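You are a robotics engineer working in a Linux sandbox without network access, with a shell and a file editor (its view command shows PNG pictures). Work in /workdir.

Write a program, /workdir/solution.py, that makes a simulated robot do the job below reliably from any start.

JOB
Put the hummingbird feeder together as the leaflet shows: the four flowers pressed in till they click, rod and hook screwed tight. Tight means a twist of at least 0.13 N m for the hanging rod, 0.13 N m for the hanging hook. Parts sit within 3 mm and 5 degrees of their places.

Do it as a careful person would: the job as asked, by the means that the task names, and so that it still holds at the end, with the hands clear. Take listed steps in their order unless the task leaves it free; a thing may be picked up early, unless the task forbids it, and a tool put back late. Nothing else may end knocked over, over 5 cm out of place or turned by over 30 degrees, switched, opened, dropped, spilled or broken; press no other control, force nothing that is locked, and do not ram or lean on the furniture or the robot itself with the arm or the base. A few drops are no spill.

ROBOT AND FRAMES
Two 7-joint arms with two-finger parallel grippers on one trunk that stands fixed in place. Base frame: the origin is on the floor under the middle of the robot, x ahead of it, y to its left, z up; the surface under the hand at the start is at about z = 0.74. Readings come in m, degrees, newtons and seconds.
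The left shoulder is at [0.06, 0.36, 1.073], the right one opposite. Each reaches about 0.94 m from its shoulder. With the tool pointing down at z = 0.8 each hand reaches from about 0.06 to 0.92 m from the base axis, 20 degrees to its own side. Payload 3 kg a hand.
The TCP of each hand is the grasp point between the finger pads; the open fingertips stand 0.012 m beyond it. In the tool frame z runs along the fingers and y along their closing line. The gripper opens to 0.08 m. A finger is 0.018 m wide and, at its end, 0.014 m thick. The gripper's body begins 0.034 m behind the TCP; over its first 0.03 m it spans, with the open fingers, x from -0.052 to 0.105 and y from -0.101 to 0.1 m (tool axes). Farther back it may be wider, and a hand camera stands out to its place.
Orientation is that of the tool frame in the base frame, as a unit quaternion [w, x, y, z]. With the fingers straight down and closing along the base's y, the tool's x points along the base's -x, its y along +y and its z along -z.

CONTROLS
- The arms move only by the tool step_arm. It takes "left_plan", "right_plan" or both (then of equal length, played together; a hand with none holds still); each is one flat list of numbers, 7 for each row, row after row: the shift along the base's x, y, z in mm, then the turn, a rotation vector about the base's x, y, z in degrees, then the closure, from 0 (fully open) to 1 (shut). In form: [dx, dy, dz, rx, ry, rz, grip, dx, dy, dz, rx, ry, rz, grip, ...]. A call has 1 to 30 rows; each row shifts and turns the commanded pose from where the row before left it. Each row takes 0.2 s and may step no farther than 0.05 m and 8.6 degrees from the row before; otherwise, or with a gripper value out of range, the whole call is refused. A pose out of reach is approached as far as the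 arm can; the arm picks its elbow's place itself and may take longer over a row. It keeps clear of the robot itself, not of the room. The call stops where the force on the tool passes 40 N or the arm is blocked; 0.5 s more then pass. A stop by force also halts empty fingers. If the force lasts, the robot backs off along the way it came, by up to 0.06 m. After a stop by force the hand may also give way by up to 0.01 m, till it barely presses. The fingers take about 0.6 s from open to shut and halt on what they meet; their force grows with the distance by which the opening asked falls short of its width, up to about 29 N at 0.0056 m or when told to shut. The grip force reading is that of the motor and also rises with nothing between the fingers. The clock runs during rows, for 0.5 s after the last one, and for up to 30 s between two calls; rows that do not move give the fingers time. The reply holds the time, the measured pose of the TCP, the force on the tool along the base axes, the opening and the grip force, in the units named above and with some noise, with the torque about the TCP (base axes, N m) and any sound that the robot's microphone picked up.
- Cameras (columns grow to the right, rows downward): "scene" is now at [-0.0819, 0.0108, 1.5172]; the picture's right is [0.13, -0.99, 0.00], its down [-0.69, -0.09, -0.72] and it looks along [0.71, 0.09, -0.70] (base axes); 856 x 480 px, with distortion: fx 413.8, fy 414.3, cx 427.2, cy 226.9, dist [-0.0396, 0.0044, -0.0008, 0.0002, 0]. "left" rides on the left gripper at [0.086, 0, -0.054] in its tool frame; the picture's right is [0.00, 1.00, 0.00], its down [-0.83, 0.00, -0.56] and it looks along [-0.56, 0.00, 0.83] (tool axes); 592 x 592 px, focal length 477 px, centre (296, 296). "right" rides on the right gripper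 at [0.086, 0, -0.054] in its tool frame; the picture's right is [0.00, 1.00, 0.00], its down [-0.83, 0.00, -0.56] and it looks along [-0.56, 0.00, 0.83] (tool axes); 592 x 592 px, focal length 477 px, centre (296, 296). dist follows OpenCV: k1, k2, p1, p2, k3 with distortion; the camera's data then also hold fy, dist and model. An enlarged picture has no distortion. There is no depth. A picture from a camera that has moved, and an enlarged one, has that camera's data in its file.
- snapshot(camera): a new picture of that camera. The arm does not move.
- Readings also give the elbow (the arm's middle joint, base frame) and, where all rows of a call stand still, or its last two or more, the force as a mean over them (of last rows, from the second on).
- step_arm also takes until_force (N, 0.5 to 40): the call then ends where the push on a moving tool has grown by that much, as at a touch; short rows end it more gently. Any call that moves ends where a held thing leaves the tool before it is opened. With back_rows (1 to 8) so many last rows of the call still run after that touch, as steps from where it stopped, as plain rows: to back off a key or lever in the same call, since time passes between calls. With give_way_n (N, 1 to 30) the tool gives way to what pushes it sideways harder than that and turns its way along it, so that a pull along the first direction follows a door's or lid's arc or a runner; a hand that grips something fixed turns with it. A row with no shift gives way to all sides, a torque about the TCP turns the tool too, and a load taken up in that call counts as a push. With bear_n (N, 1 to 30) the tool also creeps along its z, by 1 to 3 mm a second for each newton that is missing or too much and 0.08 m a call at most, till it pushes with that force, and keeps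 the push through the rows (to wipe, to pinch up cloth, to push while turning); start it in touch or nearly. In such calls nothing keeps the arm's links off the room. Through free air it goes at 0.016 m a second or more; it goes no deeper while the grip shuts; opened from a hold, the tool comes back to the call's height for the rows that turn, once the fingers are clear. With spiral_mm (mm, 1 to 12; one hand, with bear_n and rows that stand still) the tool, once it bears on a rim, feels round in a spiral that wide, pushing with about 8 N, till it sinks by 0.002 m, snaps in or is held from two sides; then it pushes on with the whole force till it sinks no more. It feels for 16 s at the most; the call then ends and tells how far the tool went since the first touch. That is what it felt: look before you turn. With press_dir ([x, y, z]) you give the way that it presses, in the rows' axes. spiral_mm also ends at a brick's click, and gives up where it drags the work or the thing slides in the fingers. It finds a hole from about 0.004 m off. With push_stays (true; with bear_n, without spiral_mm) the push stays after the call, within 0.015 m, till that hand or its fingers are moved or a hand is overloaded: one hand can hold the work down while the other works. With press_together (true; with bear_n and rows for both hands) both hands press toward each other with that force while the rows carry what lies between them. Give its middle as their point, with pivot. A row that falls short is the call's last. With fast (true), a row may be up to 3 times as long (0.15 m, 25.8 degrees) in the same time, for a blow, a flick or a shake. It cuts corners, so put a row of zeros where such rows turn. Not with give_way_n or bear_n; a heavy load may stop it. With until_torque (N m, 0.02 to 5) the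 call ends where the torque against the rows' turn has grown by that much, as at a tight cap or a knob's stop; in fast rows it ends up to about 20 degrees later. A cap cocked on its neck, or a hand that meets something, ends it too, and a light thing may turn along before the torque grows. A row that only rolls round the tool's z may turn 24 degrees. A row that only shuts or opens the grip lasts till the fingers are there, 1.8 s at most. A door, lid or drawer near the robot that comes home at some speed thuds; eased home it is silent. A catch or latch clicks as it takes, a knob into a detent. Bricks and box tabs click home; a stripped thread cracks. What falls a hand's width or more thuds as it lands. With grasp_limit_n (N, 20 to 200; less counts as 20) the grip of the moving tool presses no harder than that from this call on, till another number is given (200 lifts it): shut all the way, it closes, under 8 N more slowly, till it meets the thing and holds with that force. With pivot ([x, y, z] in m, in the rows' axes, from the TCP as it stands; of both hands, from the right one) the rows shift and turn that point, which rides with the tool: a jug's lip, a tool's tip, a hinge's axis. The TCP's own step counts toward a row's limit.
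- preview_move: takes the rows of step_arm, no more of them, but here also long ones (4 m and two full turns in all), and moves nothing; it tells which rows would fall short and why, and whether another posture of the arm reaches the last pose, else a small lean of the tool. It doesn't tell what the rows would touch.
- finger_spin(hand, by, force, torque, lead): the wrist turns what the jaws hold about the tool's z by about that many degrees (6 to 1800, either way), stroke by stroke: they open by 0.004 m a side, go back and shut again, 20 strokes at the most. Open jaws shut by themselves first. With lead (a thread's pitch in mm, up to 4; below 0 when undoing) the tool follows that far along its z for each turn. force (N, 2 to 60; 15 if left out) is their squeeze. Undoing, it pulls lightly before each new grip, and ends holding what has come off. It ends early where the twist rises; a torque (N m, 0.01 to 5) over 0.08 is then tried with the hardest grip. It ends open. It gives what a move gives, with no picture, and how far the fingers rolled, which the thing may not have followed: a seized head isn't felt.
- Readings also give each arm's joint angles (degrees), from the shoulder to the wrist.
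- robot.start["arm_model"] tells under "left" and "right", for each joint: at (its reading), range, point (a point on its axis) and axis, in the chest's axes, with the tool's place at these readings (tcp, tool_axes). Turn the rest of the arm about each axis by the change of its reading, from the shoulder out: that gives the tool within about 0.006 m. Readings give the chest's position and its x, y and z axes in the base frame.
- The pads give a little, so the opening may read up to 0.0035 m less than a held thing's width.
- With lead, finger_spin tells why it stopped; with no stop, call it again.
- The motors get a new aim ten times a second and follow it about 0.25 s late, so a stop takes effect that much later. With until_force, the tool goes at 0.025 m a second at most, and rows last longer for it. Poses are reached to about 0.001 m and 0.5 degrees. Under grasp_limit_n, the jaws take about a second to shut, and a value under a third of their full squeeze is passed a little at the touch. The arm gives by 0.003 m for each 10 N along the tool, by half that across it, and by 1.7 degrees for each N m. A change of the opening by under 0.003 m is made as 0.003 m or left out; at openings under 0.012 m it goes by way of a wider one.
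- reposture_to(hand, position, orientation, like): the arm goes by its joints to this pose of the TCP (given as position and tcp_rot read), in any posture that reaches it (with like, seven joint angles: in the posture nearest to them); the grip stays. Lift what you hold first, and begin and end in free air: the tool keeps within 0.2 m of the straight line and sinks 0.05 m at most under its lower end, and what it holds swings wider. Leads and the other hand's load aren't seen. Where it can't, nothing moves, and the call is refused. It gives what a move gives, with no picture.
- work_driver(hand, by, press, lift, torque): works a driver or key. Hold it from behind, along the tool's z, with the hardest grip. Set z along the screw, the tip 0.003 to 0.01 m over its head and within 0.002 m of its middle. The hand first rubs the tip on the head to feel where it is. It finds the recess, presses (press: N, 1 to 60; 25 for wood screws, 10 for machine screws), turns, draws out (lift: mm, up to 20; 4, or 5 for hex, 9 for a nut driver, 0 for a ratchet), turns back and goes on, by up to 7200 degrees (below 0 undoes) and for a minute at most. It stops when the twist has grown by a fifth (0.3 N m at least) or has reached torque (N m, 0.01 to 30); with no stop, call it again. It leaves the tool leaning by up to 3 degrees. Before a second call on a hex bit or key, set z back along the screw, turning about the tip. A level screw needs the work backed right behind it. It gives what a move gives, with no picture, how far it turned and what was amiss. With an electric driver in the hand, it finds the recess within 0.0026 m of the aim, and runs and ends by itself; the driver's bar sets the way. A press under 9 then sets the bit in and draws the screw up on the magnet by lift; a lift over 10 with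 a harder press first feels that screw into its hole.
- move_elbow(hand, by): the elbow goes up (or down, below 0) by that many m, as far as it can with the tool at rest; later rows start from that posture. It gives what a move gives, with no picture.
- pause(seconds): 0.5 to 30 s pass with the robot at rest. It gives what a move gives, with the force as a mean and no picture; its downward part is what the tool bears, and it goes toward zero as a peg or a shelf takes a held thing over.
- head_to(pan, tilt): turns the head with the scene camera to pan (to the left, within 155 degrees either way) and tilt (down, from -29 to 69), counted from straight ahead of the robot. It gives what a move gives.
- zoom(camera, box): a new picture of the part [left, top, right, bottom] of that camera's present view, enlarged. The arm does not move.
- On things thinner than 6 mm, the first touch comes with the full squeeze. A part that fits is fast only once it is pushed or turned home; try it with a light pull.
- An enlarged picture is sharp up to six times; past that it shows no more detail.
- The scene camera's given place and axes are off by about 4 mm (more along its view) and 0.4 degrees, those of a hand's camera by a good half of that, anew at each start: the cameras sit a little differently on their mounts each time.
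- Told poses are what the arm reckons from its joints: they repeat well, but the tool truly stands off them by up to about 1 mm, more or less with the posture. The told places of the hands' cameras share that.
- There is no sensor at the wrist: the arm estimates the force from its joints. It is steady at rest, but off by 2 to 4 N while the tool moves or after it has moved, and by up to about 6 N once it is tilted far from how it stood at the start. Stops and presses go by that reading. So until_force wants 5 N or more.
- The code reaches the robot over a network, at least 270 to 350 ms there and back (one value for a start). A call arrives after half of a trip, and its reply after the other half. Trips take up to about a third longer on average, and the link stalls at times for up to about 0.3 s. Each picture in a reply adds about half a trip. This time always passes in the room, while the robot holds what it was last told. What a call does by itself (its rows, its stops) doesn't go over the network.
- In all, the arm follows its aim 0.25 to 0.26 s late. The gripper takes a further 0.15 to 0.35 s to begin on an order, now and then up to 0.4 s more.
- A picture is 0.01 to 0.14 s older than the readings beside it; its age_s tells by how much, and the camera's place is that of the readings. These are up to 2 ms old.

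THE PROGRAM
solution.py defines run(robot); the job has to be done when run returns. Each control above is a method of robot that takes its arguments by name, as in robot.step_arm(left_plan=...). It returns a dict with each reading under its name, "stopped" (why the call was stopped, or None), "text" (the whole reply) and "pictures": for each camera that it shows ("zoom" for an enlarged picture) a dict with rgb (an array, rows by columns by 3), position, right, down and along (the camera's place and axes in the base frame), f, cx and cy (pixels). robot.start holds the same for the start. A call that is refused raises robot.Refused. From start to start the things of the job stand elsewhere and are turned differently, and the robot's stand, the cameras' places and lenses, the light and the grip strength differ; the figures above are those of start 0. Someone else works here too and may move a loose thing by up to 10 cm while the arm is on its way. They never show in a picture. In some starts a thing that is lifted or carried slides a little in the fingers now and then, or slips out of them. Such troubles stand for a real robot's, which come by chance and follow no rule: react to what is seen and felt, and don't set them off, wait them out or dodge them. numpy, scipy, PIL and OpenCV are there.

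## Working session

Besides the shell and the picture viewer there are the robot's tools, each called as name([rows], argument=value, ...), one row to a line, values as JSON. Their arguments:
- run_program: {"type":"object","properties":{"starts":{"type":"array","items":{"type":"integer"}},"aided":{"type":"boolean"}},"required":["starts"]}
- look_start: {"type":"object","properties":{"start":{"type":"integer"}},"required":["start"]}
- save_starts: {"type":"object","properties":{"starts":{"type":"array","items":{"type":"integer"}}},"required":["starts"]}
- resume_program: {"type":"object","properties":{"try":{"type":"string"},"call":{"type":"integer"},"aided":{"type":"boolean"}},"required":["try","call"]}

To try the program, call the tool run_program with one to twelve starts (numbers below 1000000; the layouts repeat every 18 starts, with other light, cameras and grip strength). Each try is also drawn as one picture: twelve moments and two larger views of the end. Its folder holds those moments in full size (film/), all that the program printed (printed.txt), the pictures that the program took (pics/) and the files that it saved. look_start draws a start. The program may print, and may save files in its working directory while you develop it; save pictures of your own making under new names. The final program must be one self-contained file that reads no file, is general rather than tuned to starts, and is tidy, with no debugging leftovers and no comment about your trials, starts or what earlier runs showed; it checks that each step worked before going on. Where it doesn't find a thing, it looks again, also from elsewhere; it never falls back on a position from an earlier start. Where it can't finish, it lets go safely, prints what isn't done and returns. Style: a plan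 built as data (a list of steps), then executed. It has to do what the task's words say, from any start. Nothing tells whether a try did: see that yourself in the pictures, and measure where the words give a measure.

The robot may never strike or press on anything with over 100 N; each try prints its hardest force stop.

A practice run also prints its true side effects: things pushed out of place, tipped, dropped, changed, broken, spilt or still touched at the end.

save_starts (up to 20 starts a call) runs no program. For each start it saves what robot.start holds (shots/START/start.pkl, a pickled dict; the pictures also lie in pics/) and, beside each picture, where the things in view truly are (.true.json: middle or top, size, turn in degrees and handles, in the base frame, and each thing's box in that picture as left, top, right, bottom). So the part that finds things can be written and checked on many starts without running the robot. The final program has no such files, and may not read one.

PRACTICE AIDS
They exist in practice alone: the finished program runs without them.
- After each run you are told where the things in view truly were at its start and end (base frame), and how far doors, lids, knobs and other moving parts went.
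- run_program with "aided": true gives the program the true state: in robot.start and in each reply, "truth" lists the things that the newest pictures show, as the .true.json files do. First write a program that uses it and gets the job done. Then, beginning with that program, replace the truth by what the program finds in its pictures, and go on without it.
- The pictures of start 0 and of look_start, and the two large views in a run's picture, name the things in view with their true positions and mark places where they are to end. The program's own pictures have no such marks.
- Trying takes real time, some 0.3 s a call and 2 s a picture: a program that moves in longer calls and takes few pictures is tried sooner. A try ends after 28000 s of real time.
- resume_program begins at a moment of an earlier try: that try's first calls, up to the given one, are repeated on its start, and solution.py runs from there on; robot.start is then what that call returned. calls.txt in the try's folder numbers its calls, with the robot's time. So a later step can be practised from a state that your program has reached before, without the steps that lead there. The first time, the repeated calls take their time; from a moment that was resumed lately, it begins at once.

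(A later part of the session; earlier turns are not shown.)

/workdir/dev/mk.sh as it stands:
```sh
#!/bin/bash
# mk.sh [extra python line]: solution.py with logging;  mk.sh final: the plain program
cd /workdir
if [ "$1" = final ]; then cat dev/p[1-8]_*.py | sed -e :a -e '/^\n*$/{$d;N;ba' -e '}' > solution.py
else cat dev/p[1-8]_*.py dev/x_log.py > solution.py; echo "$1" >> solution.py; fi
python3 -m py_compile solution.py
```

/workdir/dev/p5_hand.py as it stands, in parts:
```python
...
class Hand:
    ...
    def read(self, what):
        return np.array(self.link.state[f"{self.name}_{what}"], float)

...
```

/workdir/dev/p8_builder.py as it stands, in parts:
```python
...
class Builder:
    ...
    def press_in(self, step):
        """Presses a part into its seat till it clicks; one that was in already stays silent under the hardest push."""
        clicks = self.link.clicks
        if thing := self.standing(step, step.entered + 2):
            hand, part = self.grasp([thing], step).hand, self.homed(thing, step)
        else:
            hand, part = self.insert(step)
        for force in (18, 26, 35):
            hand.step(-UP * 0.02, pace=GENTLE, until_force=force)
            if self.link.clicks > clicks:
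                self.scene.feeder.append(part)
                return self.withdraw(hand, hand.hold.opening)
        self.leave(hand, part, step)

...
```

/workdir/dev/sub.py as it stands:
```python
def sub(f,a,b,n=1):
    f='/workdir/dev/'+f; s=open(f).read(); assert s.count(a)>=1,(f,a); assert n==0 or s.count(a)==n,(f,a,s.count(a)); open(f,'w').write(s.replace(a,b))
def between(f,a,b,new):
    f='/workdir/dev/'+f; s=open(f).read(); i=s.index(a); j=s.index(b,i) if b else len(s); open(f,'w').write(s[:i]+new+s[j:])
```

```bash
cd /workdir; cat dev/p5_hand.py dev/p6_scene.py
```

```text
# ---------------------------------------------------------------- hands

CAMERA = pose([0.086, 0, -0.054], turn(Y, -34.15) @ turn(UP, 90))
FOCAL, PIXELS = 476.7, 592
WIDE = 0.08
STIFFNESS = 3000
STILL = (np.zeros(3), np.zeros(3))


def tool(azimuth, tilt=0.):
    """The tool pointing down with its camera toward an azimuth, then tilted so that the camera rises."""
    return turn(UP, np.add(azimuth, 180)) @ turn(Y, tilt) @ DOWN


def backed(T, by):
    return shifted(T, -axis(T) * by)


class Link:
    """The robot, its latest readings and how many clicks it has heard."""

    def __init__(self, robot):
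        self.robot, self.state, self.clicks = robot, dict(robot.start), 0

    def call(self, control, **arguments):
        try:
            reply = getattr(self.robot, control)(**arguments)
        except self.robot.Refused as refusal:
            raise Refusal(f"{control} was refused: {refusal}") from refusal
        self.state.update(reply)
        self.clicks += any("heard" in line and ("snap" in line or "click" in line) for line in reply["text"].splitlines())
        return reply


class Hand:
    """One arm with its gripper, its camera and the thing that it holds."""

    def __init__(self, link, name):
        self.link, self.name, self.side = link, name, 1 if name == "left" else -1
        self.arm = Arm(link.state["arm_model"][name], np.array(link.state["chest position"]))
        self.mount, self.calibrated, self.balance = CAMERA, False, None
        self.closure = 1 - min(self.opening, WIDE) / WIDE
        self.load = self.hold = self.seat = self.taken = None

    def read(self, what):
        return np.array(self.link.state[f"{self.name}_{what}"], float)

    @property
    def pose(self):
        w, *xyz = self.read("tcp_rot")
        return pose(self.read("position"), Rot.from_quat([*xyz, w]).as_matrix())

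    @property
    def joints(self):
        return self.read("joint angles")

    @property
    def opening(self):
        return float(self.read("opening"))

    @property
    def spare(self):
        return self.arm.spare(self.joints)

    @property
    def azimuth(self):
        return heading(axes(self.pose) @ X)

    def boxes(self):
        """The gripper and its load, in the tool frame."""
        load = [box_around(carry(self.seat, self.load.shape.corners))] if self.load else []
        return gripper_boxes(self.opening) + load

    def shell(self):
        """The gripper and its load as an obstacle."""
        return balls(carry(self.pose, box_points(self.boxes(), 0.014)), 2 * MM)

    def links(self):
        return self.arm.balls(self.joints)[0]

    def screens(self):
        return [(self.pose @ pose(centre), half + 0.5 * MM) for centre, half in gripper_boxes(self.opening)]

    def follow(self, reply):
        """Keeps the load's pose up to date, and notices its loss."""
        if self.load:
            if self.opening < self.hold.least or "left the tool" in str(reply["stopped"]):
                lost, self.load = self.load, None
                raise Trouble(f"the {lost.shape.name} slipped out of the {self.name} hand")
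            self.load.pose = self.pose @ self.seat
        return reply

    def rows(self, rows, **options):
        """Plays rows of (shift in m, turn in degrees) with the grip as it is."""
        for first in range(0, len(rows), 30):
            plan = [float(v) for shift, spin in rows[first:first + 30] for v in (*(shift / MM), *spin, self.closure)]
            reply = self.follow(self.link.call("step_arm", **{f"{self.name}_plan": plan}, **options))
            if reply["stopped"]:
                break
        return reply

    def step(self, shift, spin=(0, 0, 0), pace=0.025, **options):
        """A straight move; `pace` is the longest row."""
        count = int(max(1, np.ceil(norm(shift) / pace), np.ceil(norm(spin) / 7)))
        return self.rows([(np.divide(shift, count), np.divide(spin, count))] * count + [STILL] * 2, **options)

    def move(self, T, **options):
        return self.step(*difference(self.pose, T), **options)

    def settle(self, T):
        """Moves to a pose in free air and trims what is left."""
        for _ in range(2):
            shift, spin = difference(self.pose, T)
            if (norm(shift) > 0.3 * MM or norm(spin) > 0.5) and self.step(shift, spin)["stopped"]:
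                raise Trouble(f"the {self.name} hand met something on its way")

    def roll(self, degrees, about=None, first=None, **options):
        """Turns about the tool's axis or the vertical through a point (below 0: clockwise from above), after a first shift."""
        count = int(np.ceil(abs(degrees) / (23 if about is None else 8))) or 1
        arm = 0 * X if about is None else place(self.pose) - about
        shifts = np.diff(turn(UP, np.linspace(0, degrees, count + 1)) @ arm, axis=0)
        way = UP if about is not None else -axis(self.pose)
        lead = [] if first is None else [(first, 0 * X), STILL]
        return self.rows(lead + [(shift, way * degrees / count) for shift in shifts] + [STILL], **options)

    def stir(self):
        """Lifts a little and circles inward, which draws a pin that stands in the load's bore to its middle."""
        spiral = turn(UP, np.arange(28) * 45) @ X * np.linspace(2.2 * MM, 0, 28)[:, None]
        self.rows([(UP * 2.5 * MM, 0 * X), *((shift, 0 * X) for shift in np.diff([0 * X, *spiral], axis=0)), STILL])

    def lean(self, force, floor):
        """Pushes down step by step till it bears with that force, or the fingers have slid down to a height."""
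        for _ in range(6):
            missing = force - self.read("force")[2]
            if missing > 2 and place(self.pose)[2] > floor:
                self.step(-UP * missing / STIFFNESS)

    def repose(self, T, q):
        x, y, z, w = Rot.from_matrix(axes(T)).as_quat()
        reply = self.follow(self.link.call("reposture_to", hand=self.name, position=place(T).tolist(),
                                           orientation=[float(v) for v in (w, x, y, z)], like=[float(v) for v in q]))
        if reply["stopped"]:
            raise Trouble(f"the {self.name} arm was stopped: {reply['stopped']}")

    def jaws(self, opening):
        self.load = None
        closure = float(np.clip(1 - opening / WIDE, 0, 1))
        if closure != self.closure:
            self.closure = closure
            self.rows([STILL])

    def take(self, thing, hold, grip):
        """Shuts the jaws on a thing, which they bring to their middle."""
        self.jaws(0)
        if self.link.state["stopped"]:
            raise Trouble(f"the {self.name} hand was stopped as it shut on the {thing.shape.name}")
        if not hold.least < self.opening < hold.width + 3 * MM:
            raise Trouble(f"the {self.name} hand shut to {self.opening / MM:.1f} mm on the {thing.shape.name}")
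        seat = inverse(self.pose) @ thing.pose
        self.load, self.hold, self.taken = thing, hold, axes(thing.pose)
        self.seat = shifted(seat, -Y * carry(seat, place(grip))[1])

    def look(self, centre=None, radius=None):
        """A picture; with a centre, enlarged to show that much around it."""
        camera = self.pose @ self.mount
        if centre is None:
            picture = self.link.call("snapshot", camera=self.name)["pictures"][self.name]
        else:
            local = carry(inverse(camera), centre)
            half = np.clip(FOCAL * radius * norm(local) / local[2] ** 2, 50, PIXELS / 2)
            middle = np.clip(PIXELS / 2 + FOCAL * local[:2] / local[2], half, PIXELS - half)
            corners = [int(round(v)) for v in (*(middle - half), *(middle + half))]
            picture = self.link.call("zoom", camera=self.name, box=corners)["pictures"]["zoom"]
        return View(picture, camera, self.screens()[:4], 1 if self.balance is None else self.balance)

    def nudged(self, T):
        """A pose, and that pose shifted a little to each side of the camera's view."""
        return [shifted(T, axes(self.pose @ self.mount) @ way * 4 * MM) for way in (0 * X, X, -X, Y, -Y)]

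    def slips(self):
        """The load's pose, and poses to which it may have slid or swung in the fingers."""
        return [self.pose @ pose(np.array([x, 0, z]) * MM, turn(Y, spin)) @ self.seat for x, z, spin in
                ((0, 0, 0), (0, 0, 15), (0, 0, -15), (0, 5, 0), (4, 0, 0), (-4, 0, 0), (0, 3, 35), (0, 3, -35))]

    def calibrate(self):
        """Finds how the camera sits on the gripper from the edges of the finger pads."""
        view, pads = self.look(), pads_shape(self.opening)
        view.screens = []
        best = max((fit(pads, T, [view], (5, 5, 5, .15, .15, .2)) for T in self.nudged(self.pose)), key=lambda found: found.score)
        if best.score > 0.6:
            self.mount, self.calibrated = inverse(best.pose) @ view.camera, True

    def balance_colours(self):
        """Takes the camera's colour cast from a picture that the table fills."""
        picture = cv2.blur(self.look().rgb[:400], (5, 5)) + 1
        self.balance = TABLE_HUE / np.median((picture / picture[..., 1:2]).reshape(-1, 3), 0)


# ---------------------------------------------------------------- the table and what is on it

PARTS = (DISH, COVER, FLOWER, FLOWER, FLOWER, FLOWER, ROD, MOAT, HOOK)
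SURE = 0.45
BACK = grid(np.arange(0.89, 1.06, 0.005), np.arange(-0.5, 0.7, 0.005), [TABLE])[:, :, 0]


class Scene:
    """The board, the loose parts, and the parts that have become the feeder."""

    def __init__(self, edge):
        self.board, self.loose, self.feeder, self.unseen = None, [], [], []
        self.near, self.bare = edge, np.zeros(BACK.shape[:2], bool)

    @property
    def things(self):
        return [thing for thing in (self.board, *self.loose, *self.feeder) if thing]

    def besides(self, *things):
        return [thing for thing in self.things if thing not in things]

    def mounted(self, shape):
        return [thing for thing in self.feeder if thing.shape is shape]

    def missing(self):
        shapes = [BOARD, *PARTS]
        for thing in self.things:
            shapes.remove(thing.shape)
        return shapes

    def add(self, thing):
        """Notes a thing; one seen at about the height of the table or of the board's floor rests right on it."""
        cloud, floor = thing.cloud, TABLE
        if self.board:
            floor += 8 * MM * np.all(np.abs(carry(inverse(self.board.pose), cloud)[:, :2]) < (0.105, 0.075), 1)
        gap = np.min(cloud[:, 2] - floor)
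        thing.pose = shifted(thing.pose, -UP * gap * (gap < 3.3 * MM))
        if thing.shape is BOARD:
            self.board = thing
        else:
            self.loose.append(thing)

    def loosen(self, part):
        """Counts a part of the feeder as loose again."""
        self.feeder.remove(part)
        self.loose.append(part)

    def credible(self, thing):
        """Whether a thing is none of the known ones and rests on something, as the leaflet's drawings do not."""
        if any(norm(thing.middle - known.middle) < 0.01 for known in self.things if known.shape is thing.shape):
            return False
        points = carry(thing.pose, thing.shape.sparse)
        return points[:, 2].min() < TABLE + 0.025 or cdist(points, self.obstacles()[:, :3]).min() < 0.012

    def note_bare(self, views):
        """Notes where the table behind the parts shows bare; elsewhere something may stand on it."""
        for view in views:
            colour = view.sample(cv2.blur(view.rgb, (5, 5)), view.project(BACK)) + 4
            table = norm(np.log(colour / colour[..., 1:2] / TABLE_HUE)) < 0.24
            spots = BACK.reshape(-1, 3)
            seen = ~view.hidden(spots)
            parts = view.among(self.things, None, BACK.mean((0, 1))).hidden(spots, behind=0) & seen
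            self.bare |= ndimage.median_filter((seen & table.ravel() | parts).reshape(table.shape), 5)

    def shift_feeder(self, part, T):
        """Slides and turns the whole feeder on the table so that one of its parts gets to a pose."""
        change = upright(pose([*place(T)[:2], place(part.pose)[2]], axes(T))) @ inverse(part.pose)
        for thing in self.feeder:
            thing.pose = change @ thing.pose

    def obstacles(self, focus=None, but=None):
        """The things as balls: coarse ones, and fine ones round a point."""
        found = [balls(np.array([[0, 0, -9.]]), 0)]
        for thing in self.besides(but) + self.unseen:
            coarse = carry(thing.pose, thing.shape.sparse)
            if focus is not None:
                fine = thing.cloud
                found.append(balls(fine[norm(fine - focus) < 0.06], 0))
                coarse = coarse[np.abs(norm(coarse - focus) - 0.18) < 0.125]
            found.append(balls(coarse, 2 * MM))
        found = np.vstack(found)
        return found[np.abs(found[:, 2] - TABLE) > 2 * MM]

    def room(self, poses, boxes):
        """How far a tool stays above the table, and short of whatever stands behind the parts."""
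        x, y, z = np.moveaxis(carry(poses, box_points(boxes, 0.08)), -1, 0)
        free = ndimage.minimum_filter(np.cumprod(self.bare, 0).sum(0), 9)
        far = np.interp(y, BACK[0, :, 1], BACK[0, 0, 0] + 0.005 * free)
        return np.minimum(z - TABLE, far + 0.3 * (z - TABLE) - x).min(-1)

    def spots(self, ys):
        """Spots on the near part of the table."""
        return grid(np.arange(self.near + 0.1, 0.7, 0.01), ys, [TABLE]).reshape(-1, 3)

    def gaps(self, spots, radius, but=()):
        """How far a round thing would stand from the others at those spots."""
        gaps = [cdist(spots[:, :2], carry(thing.pose, thing.shape.sparse)[:, :2]).min(1) + 0.035 * (thing.shape is COVER)
                for thing in self.besides(*but)]
        return np.min([np.ones(len(spots)), *gaps], 0) - radius

    def find_big(self, shape, views, centre, floor=TABLE, doubt=STANDING):
        found = best_fit(shape, flat_guesses(shape, views, centre, floor), views, doubt, reaches=COARSE, slack=1.5)
        return found.pose if found.score > (0.38 if shape is BOARD else 0.55) else None

    def find_cover(self, views, centre):
        """The cover's pose, on the table or else on top of something."""
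        found = self.find_big(COVER, views, centre)
        for height in (0.028, 0.012, 0.044):
            if found is None:
                found = self.find_big(COVER, views, centre, TABLE + height, FREE)
        return found

    def feeder_spin(self, views, most, load=None):
        """By how much the cover has turned, at the most by so many degrees, from where its spokes and flowers show."""
        cover, flowers = self.mounted(COVER)[0], self.mounted(FLOWER)
        spins = np.arange(-most, most, 0.5)
        frames, merit = cover.pose @ pose(R=turn(UP, spins)), -np.abs(spins) / 1000 - (np.abs(spins) > 45)
        spokes = [np.vstack(around(np.linspace((81, y, 10.7), (89, y, 14.9), 5) @ turn(UP, 45).T, 4)) for y in (0, -4.5, 4.5)]
        petals, beyond = (np.vstack([circle(radius, 13.5, n=18) for radius in radii]) for radii in ((4, 10, 13), (19, 21)))
        for view in views:
            view = view.among({*self.besides(cover, *flowers, *self.mounted(DISH)), load} - {None}, None, cover.middle)
            middle, *sides = (view.shows("red", carry(frames, points * MM)) for points in spokes)
            merit += np.nansum(middle - np.maximum(*sides), 1) / 10
            for port in PORTS:
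                inner, outer = (np.nansum(view.shows("yellow", carry(frames, (port + points) * MM)), 1) / len(points)
                                for points in (petals, beyond))
                filled = any(norm(place(flower.pose) - carry(cover.pose, port * MM)) < 0.01 for flower in flowers)
                merit += inner - outer if filled else -inner
        return spins[np.argmax(merit)]

    def turn_feeder(self, views, most, load=None):
        """Takes up the turn that the feeder shows, and returns it."""
        cover, spin = self.mounted(COVER)[0], self.feeder_spin(views, most, load)
        self.shift_feeder(cover, cover.pose @ pose(R=turn(UP, spin)))
        return spin
```

```bash
cd /workdir; ls runs/048_start40 | head -30; sed -n 295,303p runs/048_start40/calls.txt | cut -c1-700; cat dev/x_log.py | head -150
```

```text
calls.txt
d0226_sight.pkl
d0232_sight.pkl
d0237_compare.pkl
d0241_compare.pkl
d0252_sight.pkl
d0262_sight.pkl
d0266_sight.pkl
d0276_sight.pkl
d0280_sight.pkl
d0290_sight.pkl
d0294_sight.pkl
d0303_sight.pkl
d0327_sight.pkl
d0337_sight.pkl
d0367_sight.pkl
d0377_sight.pkl
d0381_sight.pkl
d0391_sight.pkl
d0395_sight.pkl
d0405_sight.pkl
d0409_sight.pkl
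d0419_sight.pkl
film
film.png
log.txt
pics
printed.txt
solution.py
state5.pkl
295 472.4 s step_arm
296 474.8 s step_arm
297 476.2 s step_arm
298 478.5 s step_arm
299 481.4 s step_arm
300 484.6 s step_arm
301 486.6 s step_arm
302 488.2 s step_arm
303 488.6 s zoom


# ================================================================ development only
import pickle, traceback, functools, os
np.set_printoptions(precision=4,suppress=True,linewidth=200)
G=dict(n=0,depth=0,B=None,k=0)
def now(): return f"[{G['n']:4d} {float(G['B'].link.state['clock']) if G['B'] else 0:6.1f}]"
def say(*a):
    with open('log.txt','a') as f: f.write(now()+' '*(G['depth']+1)+' '.join(str(x) for x in a)+'\n')
_print=print
def print(*a,**k):
    say('##',*a)
    import sys
    e=sys.exc_info()[1]
    if e is not None and not isinstance(e,Trouble): say(traceback.format_exc()); _print('UNEXPECTED',traceback.format_exc()[-700:])
    if not str(a[0]).startswith('Done'): _print(now(),*a)
def mm(v): return np.round(np.asarray(v)/MM,1).tolist()
def desc(T): return f"{mm(place(T))} t{angle(axis(T),UP):.1f} h{heading(axes(T)@X):.0f}"
_call=Link.call
def call(self,control,**kw):
    try: r=_call(self,control,**kw)
    except Refusal as e: say('REFUSED',str(e)[:200]); raise
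    G['n']+=1
    if self.state['clock']>LIMIT: _print('LIMIT'); raise SystemExit
    extra=[l for l in r['text'].split('\n') if l and not l.startswith(('left','right','chest','head ','clock','picture','The picture'))]
    if (r['stopped'] or any('heard' in l for l in extra)) :
        h='left' if 'left_plan' in kw or kw.get('hand')=='left' else 'right'
        say('  ~',control,h,{k:v for k,v in kw.items() if 'plan' not in k and k not in('like','position','orientation','hand')},' | '.join(extra).replace('the force on the tool changed by as much as was asked','force').split('; the commanded')[0][:150],'F',r.get(h+'_force'),'at',mm(r.get(h+'_position')))
    return r
Link.call=call
def overlay(name,views,items):
    ims=[]
    for view in views:
        im=(255*(np.clip(view.rgb[:,:,::-1],0,255)/255.)**0.8).astype(np.uint8).copy()
        for shape,T in items:
            for pts,n,ft in edges(shape,T,view):
                for u in view.project(pts): cv2.circle(im,tuple(np.round(u*16).astype(int)),12,(255,255,0),-1,cv2.LINE_AA,4)
        ims.append(cv2.resize(im,(592,592)))
    cv2.imwrite(f"v{G['n']:04d}_{name}.jpg",np.hstack(ims))
def dump(name,**kw):
    def lite(v):
        v=copy.copy(v); v.features={}; v.rgb=cv2.imencode('.png',np.clip(v.rgb*.8,0,255).astype(np.uint8))[1]; return v.__dict__
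    kw['views']=[[lite(v) for v in vs] for vs in kw['views']]
    pickle.dump(kw,open(f"d{G['n']:04d}_{name}.pkl",'wb'))
def traced(cls,name,show=None):
    f=getattr(cls,name)
    @functools.wraps(f)
    def g(self,*a,**k):
        tag=' '.join(x.name if isinstance(x,(Hand,Shape)) else x.shape.name if isinstance(x,Thing) else '' for x in a).strip()
        if show is None: say(name,tag)
        G['depth']+=1
        try: r=f(self,*a,**k)
        finally: G['depth']-=1
        if show: say(name,tag,'->',show(r,self,*a))
        return r
    setattr(cls,name,g)
for n in 'survey make_room hand_over put_down recover park start_thread come_over regain_feeder leave'.split(): traced(Builder,n)
traced(Builder,'find_feeder',lambda r,s,*a:(r,s.scene.feeder and desc(s.scene.feeder[-1].pose)))
traced(Builder,'overlook',lambda r,s,c,az:(c[:2],[h.calibrated for h in s.hands]))
traced(Builder,'stroke',lambda r,s,h,p,d,f:f"{d:.0f} push {f} spin {r} part {desc(p.pose)} spare {h.spare:.0f} az {h.azimuth:.0f} {angles(s)}")
traced(Hand,'stir',lambda r,s:mm(place(s.pose)))
traced(Hand,'lean',lambda r,s,f,fl:f"{f} F {s.read('force')} z {mm(place(s.pose))[2]}")
traced(Hand,'jaws',lambda r,s,o:f"{o/MM:.0f} z {mm(place(s.pose))[2]}") if False else None
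_rows=Hand.rows
def rows(self,rows,**o):
    r=_rows(self,rows,**o)
    if len(rows)==5 and not o and norm(rows[0][1])>1 and norm(rows[0][0])==0: say('   turned F',self.read('force'),'T',self.read('wrist_torque'),'z',mm(place(self.pose))[2],'open',round(self.opening/MM,1))
    return r
Hand.rows=rows
def angles(B):
    if 'truth' not in B.link.state: return ''
    t={x['name'].split()[-1]:x for x in B.link.state['truth']}; y=lambda k:t[k]['yaw'] if k in t else np.nan
    return f"TRUE at {mm(t['cover']['centre'])[:2] if 'cover' in t else ''} cover {y('cover')} rod-cover {wrapped(y('rod')-y('cover'))} hook-cover {wrapped(y('hook')-y('cover'))}"
traced(Builder,'travel',lambda r,s,h,*a:f"{mm(place(h.pose))} t{angle(axis(h.pose),-UP):.0f} az{h.azimuth:.0f} q{h.joints.round().astype(int).tolist()}")
traced(Builder,'insert',lambda r,s,st:f"load {desc(r[0].load.pose)} seat {desc(r[1].pose)}")
traced(Hand,'take',lambda r,s,*a:f"{s.opening/MM:.1f}")
traced(Scene,'add',lambda r,s,t:desc(t.pose))
traced(Planner,'pickup',lambda w,s,*a:w and f"{w.hand.name} {w.use} hold{HOLDS[w.thing.shape].index(w.hold)} cost {w.cost:.1f} {desc(w.thing.pose)}")
traced(Planner,'meeting',lambda w,s,*a:w and f"cost {w.cost:.1f}")
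traced(Planner,'lookout',lambda w,s,*a:w and f"cost {w.cost:.1f}")
_best=best_fit
def best_fit(shape,starts,views,*how,**o):
    f=_best(shape,starts,views,*how,**o); G['last']=(shape,starts,views,how,o,f); return f
_locate=Builder.locate
def locate(self,thing,views,starts,doubt,slack=0.05):
    before=thing.pose
    try: _locate(self,thing,views,starts,doubt,slack)
    finally:
        shape,st,_,how,o,f=G['last']; hand=min(self.hands,key=lambda h:norm(place(h.pose@h.mount)-views[0].eye)); d=inverse(hand.pose)
        say('sight',hand.name,shape.name,f'v{len(views)}s{len(starts)}',f'{f.score:.2f} moved(tool)',mm(carry(d@f.pose,shape.middle)-carry(d@before,shape.middle)),f'{angle(axis(before),axis(f.pose)):.1f}deg',desc(f.pose))
        overlay('sight_'+shape.name,f.views,[(shape,f.pose)])
        dump('sight',views=[views],shape=shape.name,starts=st,doubt=doubt,pose=f.pose,hand=hand.pose,slack=slack)
Builder.locate=locate
_compare=Builder.compare
def compare(self,hand,part,base):
    p0,b0=part.pose,base.pose
    fits=_compare(self,hand,part,base)
    say('compare',part.shape.name,f'{fits[0].score:.2f} {fits[1].score:.2f} part',desc(fits[0].pose),'by',mm(place(fits[0].pose)-place(p0)),'base',desc(fits[1].pose),'by',mm(place(fits[1].pose)-place(b0)))
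    overlay('compare_'+part.shape.name,fits[1].views,[(base.shape,fits[1].pose),(part.shape,fits[0].pose)])
    dump('compare',views=[f.views for f in fits],shapes=[part.shape.name,base.shape.name],starts=[p0,b0],poses=[f.pose for f in fits],hand=hand.pose)
    return fits
Builder.compare=compare
SHAPES={s.name:s for s in (FLOWER,ROD,HOOK,MOAT,COVER,DISH,BOARD)}
class Pk(pickle.Pickler):
    def persistent_id(s,o):
        if isinstance(o,Shape): return ('shape',o.name)
        if isinstance(o,Hold): return next(('hold',k.name,v.index(o)) for k,v in HOLDS.items() if o in v)
        if isinstance(o,Link): return ('link',)
        if isinstance(o,type) and o.__name__ in ('Thing','Scene','Hand','Arm'): return ('class',o.__name__)
class Un(pickle.Unpickler):
    def persistent_load(s,p): return SHAPES[p[1]] if p[0]=='shape' else HOLDS[SHAPES[p[1]]][p[2]] if p[0]=='hold' else s.link if p[0]=='link' else globals()[p[1]]
def truths(B,names):
    if 'truth' not in B.link.state: return
    B.link.call('snapshot',camera='scene'); B.link.call('pause',seconds=.5)
    for t in B.link.state['truth']:
        if any(n in t['name'] for n in names): say('   TRUTH',t['name'],mm(t['centre']),'yaw',t.get('yaw'),'tilt',t.get('tilt'))
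_carry=carry_out
def carry_out(B,step):
    G['B']=B; k=[s is step for s in PLAN].index(True)
    if k<RESUME[1]: return True
    Pk(open(f'state{k}.pkl','wb')).dump((B.scene,B.hands,B.link.state['arm_model'],G['n']))
    say('=====',k,step.text)
    try: ok=_carry(B,step)
    except Exception:
        _print(traceback.format_exc()[-900:]); raise SystemExit
    truths(B,[step.shape.name,'dish'])
    if k>=STOP: raise SystemExit
    return ok
RESUME=(None,0); STOP=99; LIMIT=1500
_run=run
def run(robot):
    try:
        if not RESUME[0]: return _run(robot)
        link=Link(robot); u=Un(open(f'{RESUME[0]}/state{RESUME[1]}.pkl','rb')); u.link=link
        B=Builder.__new__(Builder); B.link=link; B.scene,B.hands,link.state['arm_model'],G['n']=u.load(); G['B']=B
        B.planner=Planner(B.scene,B.hands); B.other=B.planner.other; link.call('pause',seconds=.5)
        for step in PLAN:
            if not carry_out(B,step): break
        for hand in B.hands: B.park(hand)
    except SystemExit: pass
```

View /workdir/runs/048_start40/film.png

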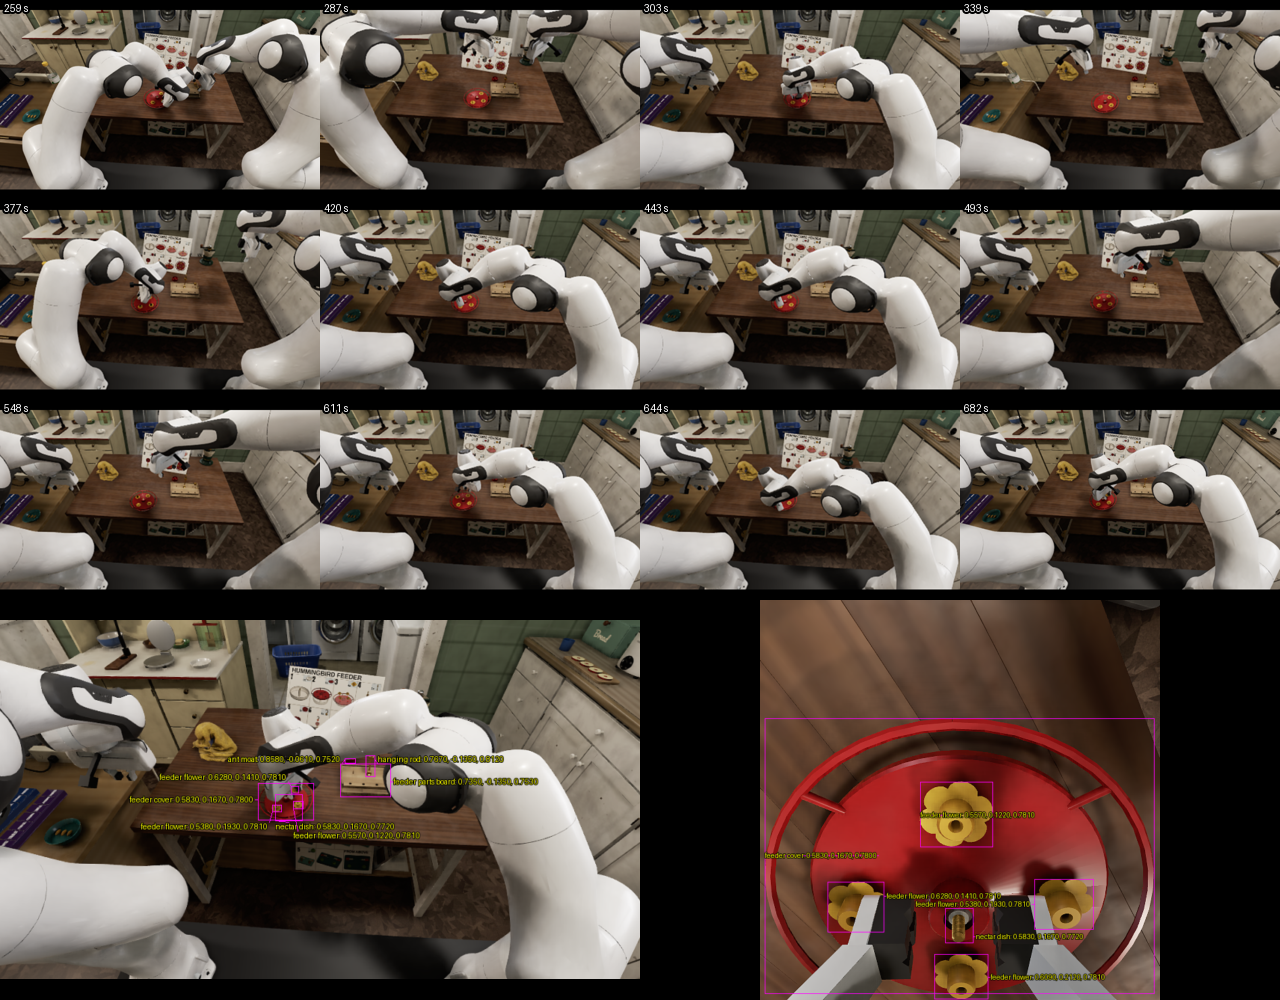

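```bash
cd /workdir; grep -h -B1 -A1 "until_force': \(18\|26\|35\)" runs/045_start*/log.txt | grep "until_force': \(18\|26\|35\)" | sed 's/.*until_force.: \([0-9]*\)}\( heard: snap\)\?.*/\1\2/' | sort | uniq -c; grep -h "snap" runs/04[45]_start*/log.txt | sed 's/.*until_force.: \([0-9]*\)}.*/\1/' | sort | uniq -c
```

```text
     14 18
     34 18 heard: snap
     71 18
     21 6
```

```bash
cd /workdir; python3 - <<'E'
exec(open('dev/sub.py').read())
sub('p8_builder.py',"for force in (18, 26, 35):","for force in (18, 26):")
E
grep -n "===== \|stir\|moat" runs/045_start59/log.txt | cut -c1-170 | sed -n 1,60p; grep -h "lean\|turned F" runs/045_start5[45]/log.txt | cut -c1-150 | head -50
```

```text
1:[   2    0.0] ===== 0 set the dish out
20:[  28   17.1]  add moat -> [847.4, -19.6, 740.1] t0.2 h-44
29:[  43   59.7] ===== 1 put the cover on the dish
56:[  83   97.6]  add moat -> [847.9, -18.9, 740.1] t0.2 h140
70:[ 105  145.2] ===== 2 press in flower 1
83:[ 131  193.5] ===== 3 press in flower 2
97:[ 155  238.8] ===== 4 press in flower 3
112:[ 180  281.1] ===== 5 press in flower 4
135:[ 217  352.9] ===== 6 make sure that every flower has clicked
137:[ 217  352.9] ===== 7 screw the rod on
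156:[ 250  393.0]  add moat -> [848.4, -19.3, 740.1] t0.2 h57
242:[ 403  666.2] ===== 8 slip the ant moat onto the rod
245:[ 408  675.6]  sight right moat v1s5 0.99 moved(tool) [-0.4, -0.2, -1.0] 0.2deg [847.6, -19.1, 740.8] t0.1 h57
246:[ 412  683.5]  take moat -> 47.8
247:[ 414  686.2]  sight right moat v1s1 0.89 moved(tool) [-0.1, 0.0, 0.2] 1.1deg [848.5, -18.8, 789.9] t1.1 h57
251:[ 420  697.2]  compare moat 0.90 0.82 part [562.7, 187.7, 935.4] t0.5 h15 by [-0.1, -0.0, 0.3] base [562.6, 187.0, 792.3] t0.2 h166 by [0.5, -0.4, 0.2]
254:[ 428  707.6]  compare moat 0.89 0.78 part [562.1, 186.6, 934.8] t0.3 h15 by [-0.1, -0.0, -0.0] base [562.4, 187.2, 792.8] t0.2 h166 by [-0.2, 0.3, 0.8]
257:[ 436  718.0]  compare moat 0.88 0.79 part [562.2, 187.0, 935.6] t0.3 h15 by [0.0, -0.0, -0.0] base [562.5, 187.3, 792.3] t0.2 h167 by [0.1, 0.2, 0.2]
260:[ 444  727.8]  compare moat 0.87 0.80 part [563.9, 187.3, 935.1] t0.6 h14 by [0.1, -0.0, 0.1] base [562.8, 187.2, 792.3] t0.2 h166 by [0.3, -0.1, 0.2]
263:[ 452  737.7]  compare moat 0.88 0.81 part [562.4, 187.9, 935.0] t0.1 h16 by [-0.1, 0.1, -0.0] base [562.6, 187.3, 792.6] t0.1 h167 by [-0.2, 0.2, 0.6]
266:[ 460  748.2]  compare moat 0.88 0.79 part [560.7, 188.2, 935.3] t0.0 h17 by [-0.0, -0.0, 0.0] base [562.5, 187.6, 792.5] t0.1 h167 by [-0.1, 0.3, 0.4]
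269:[ 468  758.4]  compare moat 0.89 0.82 part [561.2, 186.9, 935.6] t0.1 h17 by [0.0, -0.0, 0.1] base [562.2, 187.4, 792.6] t0.1 h166 by [-0.4, -0.2, 0.5]
272:[ 476  768.2]  compare moat 0.87 0.78 part [562.6, 186.3, 935.5] t0.3 h16 by [-0.0, 0.0, -0.0] base [561.9, 187.1, 792.4] t0.1 h167 by [-0.3, -0.2, 0.4]
275:[ 484  778.1]  compare moat 0.87 0.75 part [564.1, 186.7, 935.6] t0.3 h16 by [-0.0, 0.0, 0.0] base [562.4, 186.7, 792.5] t0.2 h168 by [0.5, -0.3, 0.4]
278:[ 492  788.1]  compare moat 0.87 0.79 part [563.8, 188.2, 935.4] t0.2 h16 by [-0.0, -0.0, 0.1] base [562.4, 187.1, 792.8] t0.1 h168 by [-0.2, 0.5, 0.8]
281:[ 500  798.0]  compare moat 0.88 0.77 part [561.6, 189.4, 935.4] t0.2 h15 by [0.0, -0.0, 0.0] base [562.4, 187.1, 792.4] t0.1 h167 by [0.1, 0.1, 0.3]
284:[ 508  807.8]  compare moat 0.88 0.78 part [560.3, 187.9, 935.4] t0.3 h16 by [0.1, -0.0, 0.1] base [562.3, 187.2, 792.3] t0.1 h167 by [-0.1, 0.2, 0.2]
287:[ 516  817.7]  compare moat 0.88 0.78 part [560.6, 185.9, 935.4] t0.4 h16 by [-0.0, 0.1, -0.0] base [562.5, 187.0, 792.6] t0.1 h168 by [0.1, -0.1, 0.5]
290:[ 523  826.2]  compare moat 0.88 0.76 part [560.9, 184.8, 935.8] t0.2 h16 by [-0.0, -0.0, 0.0] base [562.6, 187.3, 792.5] t0.2 h169 by [0.1, 0.4, 0.4]
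293:[ 529  836.2] ## slip the ant moat onto the rod: the moat does not go onto the rod
303:[ 544  857.9]  add moat -> [557.1, -1.8, 740.1] t0.4 h25
312:[ 553  875.9]  sight left moat v1s5 1.00 moved(tool) [0.9, 0.4, -0.1] 0.3deg [556.5, -0.9, 740.4] t0.7 h25
313:[ 557  883.7]  take moat -> 49.4
314:[ 559  886.3]  sight left moat v1s1 0.95 moved(tool) [-1.0, 0.0, 0.2] 0.4deg [557.1, -1.9, 789.8] t0.3 h25
318:[ 565  895.6]  compare moat 0.90 0.85 part [562.4, 186.5, 934.8] t0.3 h-14 by [-0.1, 0.1, 0.2] base [562.6, 186.9, 791.5] t0.1 h164 by [0.0, 0.7, -0.6]
321:[ 573  905.8]  compare moat 0.91 0.81 part [562.2, 187.4, 934.5] t0.5 h-14 by [0.0, 0.1, 0.1] base [562.4, 186.9, 791.5] t0.1 h164 by [-0.3, -0.0, -0.6]
324:[ 581  916.3]  compare moat 0.89 0.85 part [562.1, 186.9, 934.6] t0.3 h-14 by [-0.0, -0.0, 0.0] base [562.8, 186.7, 791.3] t0.1 h163 by [0.5, -0.3, -0.8]
327:[ 589  926.5]  compare moat 0.91 0.83 part [563.6, 186.5, 934.8] t0.2 h-13 by [-0.0, 0.0, 0.1] base [562.7, 186.8, 791.5] t0.1 h163 by [-0.1, 0.1, -0.6]
331:[ 594  936.2] leave left moat
332:[ 597  939.3]  sight left moat v1s5 0.97 moved(tool) [0.5, 0.2, -0.0] 0.1deg [562.6, 187.2, 886.2] t0.1 h-12
333:[ 597  939.3] ## Done: slip the ant moat onto the rod
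334:[ 597  939.3] ===== 9 screw the hook on
[ 317  533.6]  lean  -> 16 F [-4.2 -0.6 15.7] z 889.2
[ 318  535.7]     turned F [-2.5  0.6 12.5] T [0.02 0.07 0.18] z 888.9 open 19.5
[ 319  537.1]  lean  -> 16 F [-3.2  0.  14.1] z 888.8
[ 320  539.0]     turned F [-2.6  0.3 13.8] T [ 0.21 -0.2   0.14] z 888.5 open 19.5
[ 321  540.4]  lean  -> 16 F [-1.   2.  15.1] z 888.5
[ 322  542.2]     turned F [-1.6 -0.7 14.7] T [ 0.11 -0.29  0.14] z 888.4 open 19.8
[ 333  558.4]  lean  -> 23 F [-1.4 -1.7 21. ] z 889.4
[ 334  560.2]     turned F [-0.7  1.2 18.5] T [0.27 0.07 0.32] z 888.5 open 19.8
[ 336  563.0]  lean  -> 23 F [ 0.   0.7 21.8] z 888.3
[ 337  564.8]     turned F [ 0.5  2.9 19.4] T [ 0.2  -0.05  0.19] z 887.0 open 19.8
[ 338  566.2]  lean  -> 23 F [-1.1  0.9 21.8] z 887.0
[ 339  568.0]     turned F [-1.7 -0.5 21. ] T [ 0.27 -0.18  0.28] z 887.0 open 19.8
[ 535  918.5]  lean  -> 16 F [-1.5  0.2 14.8] z 968.2
[ 536  920.3]     turned F [ 0.9  0.9 14.2] T [0.11 0.28 0.13] z 968.0 open 3.6
[ 536  920.3]  lean  -> 16 F [ 0.9  0.9 14.2] z 968.0
[ 537  922.1]     turned F [-0.2  0.3 14.5] T [0.26 0.14 0.09] z 967.9 open 3.6
[ 537  922.1]  lean  -> 16 F [-0.2  0.3 14.5] z 967.9
[ 538  923.9]     turned F [ 2.3  1.8 14.2] T [0.16 0.14 0.17] z 967.8 open 3.6
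[ 548  937.9]  lean  -> 23 F [-0.4 -3.8 21.3] z 967.1
[ 549  939.7]     turned F [ 0.6  2.1 19.3] T [0.32 0.01 0.27] z 966.7 open 3.6
[ 550  941.1]  lean  -> 23 F [-0.5 -0.1 21.5] z 966.7
[ 551  942.9]     turned F [ 0.3  1.  19.2] T [0.26 0.21 0.34] z 966.5 open 3.6
[ 553  945.8]  lean  -> 23 F [ 1.1  0.9 21.5] z 965.8
[ 554  947.6]     turned F [-1.1 -0.6 19.3] T [ 0.07 -0.05  0.13] z 964.3 open 3.6
[ 303  544.6]  lean  -> 16 F [-4.1 -3.8 14. ] z 890.2
[ 304  546.5]     turned F [-0.8 -1.7 10.1] T [ 0.23 -0.06  0.06] z 889.4 open 19.8
[ 306  549.4]  lean  -> 16 F [-2.5 -3.1 15.4] z 889.4
[ 307  551.3]     turned F [-0.5 -1.  12.5] T [ 0.1  -0.06  0.04] z 888.3 open 20.0
[ 308  552.8]  lean  -> 16 F [-3.2 -2.2 14.9] z 888.3
[ 309  554.6]     turned F [ 0.5  0.4 11.4] T [ 0.18 -0.26  0.12] z 886.5 open 20.3
[ 323  576.5]  lean  -> 23 F [-2.5 -4.  20.7] z 886.7
[ 324  578.3]     turned F [-2.8 -1.6 19.5] T [-0.06  0.01 -0.02] z 886.5 open 19.8
[ 325  579.8]  lean  -> 23 F [-3.2 -1.9 23.3] z 886.5
[ 326  581.7]     turned F [-1.  -1.1 23.6] T [ 0.06 -0.13  0.06] z 886.5 open 19.8
[ 326  581.7]  lean  -> 23 F [-1.  -1.1 23.6] z 886.5
[ 327  583.5]     turned F [-0.7 -1.8 22.8] T [ 0.18 -0.18  0.34] z 886.5 open 19.8
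[ 490  876.6]  lean  -> 16 F [-3.6 -1.6 14.7] z 968.1
[ 491  878.5]     turned F [-2.8 -0.7 14.9] T [ 0.01 -0.14  0.01] z 967.9 open 4.0
[ 491  878.5]  lean  -> 16 F [-2.8 -0.7 14.9] z 967.9
[ 492  880.3]     turned F [-1.1  0.4 13.7] T [-0.35 -0.12  0.13] z 967.5 open 4.0
[ 494  883.3]  lean  -> 16 F [-1.7 -0.4 15.3] z 967.5
[ 495  885.2]     turned F [-1.4  0.  15.7] T [-0.12 -0.13  0.12] z 967.3 open 4.0
[ 505  900.3]  lean  -> 23 F [-2.8 -3.8 22.1] z 965.0
[ 506  902.3]     turned F [ 0.4  0.7 19.9] T [-0.03  0.03  0.06] z 964.7 open 3.7
[ 507  903.8]  lean  -> 23 F [-0.9 -0.4 21.7] z 964.6
[ 508  905.6]     turned F [-0.9 -0.2 18. ] T [ 0.13 -0.03  0.21] z 961.9 open 4.5
[ 510  908.5]  lean  -> 23 F [-1.7 -0.6 21.6] z 961.7
[ 511  910.4]     turned F [-1.  -0.5 21.6] T [ 0.09 -0.08  0.33] z 960.9 open 4.3
```

```bash
cd /workdir; dev/mk.sh "LIMIT=2500; RESUME=('/workdir/runs/045_start59',8); STOP=8; POKES=[X*0.9*MM]+POKES"; grep -n "~\|compare" runs/045_start59/log.txt | sed -n '/ 420 /,/ 594 /p' | grep "~" | cut -c1-190
```

```text
252:[ 424  704.8]    ~ step_arm right {'until_force': 6} stopped in row 2 (right hand): force F [-1.2, -0.3, 0.5] at [561.1, 189.5, 933.3]
253:[ 425  706.1]    ~ step_arm right {'until_force': 6} stopped in row 1 (right hand): force F [-1.5, 0.3, -0.3] at [561.1, 189.5, 933.3]
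255:[ 432  715.1]    ~ step_arm right {'until_force': 6} stopped in row 2 (right hand): force F [-1.5, 0.3, 0.4] at [560.2, 189.6, 933.2]
256:[ 433  716.4]    ~ step_arm right {'until_force': 6} stopped in row 1 (right hand): force F [-1.3, -0.2, -0.1] at [560.3, 189.7, 933.2]
258:[ 440  725.0]    ~ step_arm right {'until_force': 6} stopped in row 1 (right hand): force F [-1.2, -0.6, 2.0] at [562.0, 190.1, 944.1]
259:[ 441  726.4]    ~ step_arm right {'until_force': 6} stopped in row 1 (right hand): force F [-1.1, -0.6, 1.6] at [562.0, 189.8, 943.9]
261:[ 448  734.9]    ~ step_arm right {'until_force': 6} stopped in row 1 (right hand): force F [-2.4, -0.4, 1.6] at [561.4, 190.3, 943.9]
262:[ 449  736.3]    ~ step_arm right {'until_force': 6} stopped in row 1 (right hand): force F [-1.6, 1.0, 1.0] at [561.5, 190.7, 944.1]
264:[ 456  745.3]    ~ step_arm right {'until_force': 6} stopped in row 2 (right hand): force F [-0.7, 0.4, 0.6] at [560.5, 189.4, 933.0]
265:[ 457  746.6]    ~ step_arm right {'until_force': 6} stopped in row 1 (right hand): force F [-1.3, 0.1, 0.1] at [560.5, 189.4, 933.0]
267:[ 464  755.3]    ~ step_arm right {'until_force': 6} stopped in row 1 (right hand): force F [-0.8, 0.5, 1.8] at [558.8, 189.0, 944.1]
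268:[ 465  757.0]    ~ step_arm right {'until_force': 6} stopped in row 2 (right hand): force F [-1.6, 0.2, 2.5] at [559.4, 188.6, 933.0]
270:[ 472  765.5]    ~ step_arm right {'until_force': 6} stopped in row 1 (right hand): force F [-1.3, 1.1, -0.4] at [561.3, 187.5, 943.4]
271:[ 473  766.8]    ~ step_arm right {'until_force': 6} stopped in row 1 (right hand): force F [-0.6, 0.7, 1.3] at [561.4, 187.5, 943.3]
273:[ 480  775.3]    ~ step_arm right {'until_force': 6} stopped in row 1 (right hand): force F [-0.4, -0.8, 1.3] at [562.3, 188.8, 943.9]
274:[ 481  776.7]    ~ step_arm right {'until_force': 6} stopped in row 1 (right hand): force F [-1.1, -0.4, 1.9] at [562.3, 188.6, 943.9]
276:[ 488  785.2]    ~ step_arm right {'until_force': 6} stopped in row 1 (right hand): force F [-0.5, 0.4, 2.3] at [561.9, 190.2, 943.9]
277:[ 489  786.7]    ~ step_arm right {'until_force': 6} stopped in row 1 (right hand): force F [-0.2, 0.1, 1.0] at [561.9, 190.1, 943.9]
279:[ 496  795.2]    ~ step_arm right {'until_force': 6} stopped in row 1 (right hand): force F [-1.5, -0.9, 2.1] at [560.1, 190.5, 943.8]
280:[ 497  796.5]    ~ step_arm right {'until_force': 6} stopped in row 1 (right hand): force F [-0.6, -0.8, 2.2] at [560.1, 190.7, 943.8]
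282:[ 504  805.1]    ~ step_arm right {'until_force': 6} stopped in row 1 (right hand): force F [-1.0, 0.8, 2.6] at [558.2, 188.8, 943.7]
283:[ 505  806.4]    ~ step_arm right {'until_force': 6} stopped in row 1 (right hand): force F [-0.9, 0.0, 2.1] at [558.3, 189.0, 943.7]
285:[ 512  815.0]    ~ step_arm right {'until_force': 6} stopped in row 1 (right hand): force F [-1.5, -0.6, 3.0] at [558.1, 188.0, 943.5]
286:[ 513  816.3]    ~ step_arm right {'until_force': 6} stopped in row 1 (right hand): force F [-0.6, 0.4, 3.4] at [558.2, 188.2, 943.5]
288:[ 519  823.4]    ~ step_arm right {'until_force': 6} stopped in row 1 (right hand): force F [0.2, 0.8, 1.2] at [560.6, 186.6, 943.3]
289:[ 520  824.7]    ~ step_arm right {'until_force': 6} stopped in row 1 (right hand): force F [-0.3, 0.9, 1.5] at [560.7, 187.0, 943.1]
291:[ 527  833.4]    ~ step_arm right {'until_force': 6} stopped in row 1 (right hand): force F [-1.6, 0.3, 1.9] at [561.9, 187.6, 943.2]
292:[ 528  834.7]    ~ step_arm right {'until_force': 6} stopped in row 1 (right hand): force F [-0.9, 0.3, 1.1] at [561.7, 187.3, 942.6]
297:[ 533  847.7]     ~ step_arm right {'until_force': 6} stopped in row 10 (right hand): force F [0.3, 1.4, 0.4] at [558.0, -0.6, 767.9]
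319:[ 569  903.0]    ~ step_arm left {'until_force': 6} stopped in row 2 (left hand): force F [-1.2, -1.0, 0.3] at [561.9, 186.7, 930.9]
320:[ 570  904.3]    ~ step_arm left {'until_force': 6} stopped in row 1 (left hand): force F [-0.9, -1.0, -1.2] at [562.2, 186.4, 930.8]
322:[ 577  913.6]    ~ step_arm left {'until_force': 6} stopped in row 2 (left hand): force F [0.2, -0.4, 0.2] at [562.0, 186.8, 930.6]
323:[ 578  914.9]    ~ step_arm left {'until_force': 6} stopped in row 1 (left hand): force F [0.2, -0.9, -1.3] at [562.2, 186.6, 930.5]
325:[ 585  923.7]    ~ step_arm left {'until_force': 6} stopped in row 2 (left hand): force F [0.4, -1.2, -0.2] at [563.3, 187.3, 930.4]
326:[ 586  925.0]    ~ step_arm left {'until_force': 6} stopped in row 1 (left hand): force F [-0.1, -0.7, -1.2] at [563.4, 187.1, 930.0]
328:[ 593  934.1]    ~ step_arm left {'until_force': 6} stopped in row 2 (left hand): force F [2.2, -0.6, -1.9] at [562.4, 188.0, 929.9]
329:[ 594  936.2]    ~ step_arm left {'until_force': 6} stopped in row 4 (left hand): force F [0.4, -2.1, -2.4] at [562.4, 187.8, 906.3]
```

resume_program(try="045_start59", call=403)

```text
start 59: the program ran to its end; ended at 728 s after 34 calls; force stops 0; side effects: none; picture: runs/049_start59/film.png
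truly, at the start (base frame, m): nectar dish middle [0.776, 0.177, 0.772], turned 31.0 degrees; feeder cover middle [0.616, 0.441, 0.752], turned 23.0 degrees; ant moat middle [0.848, -0.019, 0.752], turned -139.0 degrees; feeder flower middle [0.714, -0.214, 0.751], turned 79.0 degrees; feeder flower middle [0.787, -0.248, 0.751], turned 44.0 degrees; feeder flower middle [0.724, -0.158, 0.759], turned -109.0 degrees; feeder flower middle [0.64, -0.043, 0.751], turned 50.0 degrees; hanging rod middle [0.767, -0.085, 0.812], turned -90.0 degrees; hanging hook middle [0.767, -0.127, 0.756], turned -147.0 degrees; feeder parts board middle [0.735, -0.085, 0.753], turned -90.0 degrees
truly, at the end (base frame, m): feeder cover middle [0.562, 0.187, 0.78], turned -166.0 degrees; ant moat middle [0.562, 0.187, 0.899], turned 179.0 degrees; feeder flower middle [0.55, 0.238, 0.781], turned -45.0 degrees; feeder flower middle [0.575, 0.137, 0.781], turned -121.0 degrees; feeder flower middle [0.512, 0.174, 0.781], turned -132.0 degrees; feeder flower middle [0.613, 0.2, 0.781], turned 43.0 degrees; hanging rod middle [0.562, 0.187, 0.857], turned -41.0 degrees; hanging hook middle [0.767, -0.127, 0.756], turned -147.0 degrees; feeder parts board middle [0.735, -0.085, 0.753], turned -90.0 degrees; small yellow t-shirt middle [0.912, 0.591, 0.774], its own corners (two of the hem, then the upper outer ends) [[0.912, 0.522, 0.742], [0.912, 0.579, 0.741], [1.006, 0.62, 0.741], [0.83, 0.532, 0.745]], the middle of its top edge [0.917, 0.682, 0.741], 21% lying open
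```

```bash
cd /workdir; cut -c1-200 runs/049_start59/log.txt
```

```text
[ 404  667.5] ===== 8 slip the ant moat onto the rod
[ 404  667.5]  pickup  -> right mount hold0 cost 2.2 [848.4, -19.3, 740.1] t0.2 h57
[ 408  677.2]  travel right -> [822.6, -19.0, 804.7] t30 az-3 q[27, 64, -4, 65, -25, 26, -131]
[ 409  677.2]  sight right moat v1s5 0.97 moved(tool) [-0.3, -0.0, -1.2] 0.1deg [847.6, -19.2, 741.0] t0.2 h58
[ 413  685.2]  take moat -> 47.8
[ 415  687.9]  sight right moat v1s1 0.89 moved(tool) [-0.2, -0.1, 0.1] 1.3deg [848.9, -18.6, 790.5] t1.1 h56
[ 418  695.0]  travel right -> [561.5, 187.7, 957.1] t28 az-43 q[54, 44, 0, 71, -30, 71, -72]
[ 418  695.0]  lookout right -> cost 3.9
[ 419  698.9]  travel left -> [718.5, 342.8, 1035.4] t26 az45 q[-8, 36, 6, 72, 14, 93, -139]
[ 421  698.9]  compare moat 0.89 0.83 part [562.4, 186.7, 935.2] t0.5 h16 by [0.1, -0.3, -0.0] base [562.8, 186.9, 792.6] t0.2 h165 by [0.7, -0.5, 0.6]
[ 424  704.7]    ~ step_arm right {'until_force': 6} stopped in row 1 (right hand): force F [-2.9, -0.5, 1.2] at [562.3, 188.5, 942.8]
[ 425  706.0]    ~ step_arm right {'until_force': 6} stopped in row 1 (right hand): force F [-2.2, 1.2, 0.3] at [562.2, 188.5, 942.7]
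[ 428  707.5]  compare moat 0.90 0.85 part [564.4, 186.6, 936.0] t0.2 h16 by [0.1, -0.1, 0.1] base [562.7, 187.1, 792.4] t0.2 h164 by [-0.1, 0.3, 0.3]
[ 432  715.1]    ~ step_arm right {'until_force': 6} stopped in row 2 (right hand): force F [-2.0, 0.3, 0.6] at [560.9, 188.6, 932.5]
[ 433  721.9]  stir  -> [561.1, 187.5, 934.6]
[ 434  724.2]    ~ step_arm right {'until_force': 6} stopped in row 4 (right hand): force F [-1.6, -0.6, 2.3] at [560.8, 187.9, 908.6]
[ 434  724.2] insert  -> load [561.8, 187.2, 886.9] t0.2 h15 seat [562.7, 187.1, 886.1] t0.0 h15
[ 434  724.2] leave right moat
[ 437  727.3]  sight right moat v1s5 0.89 moved(tool) [-0.2, 0.4, -1.3] 0.9deg [561.9, 187.5, 887.1] t0.9 h16
```

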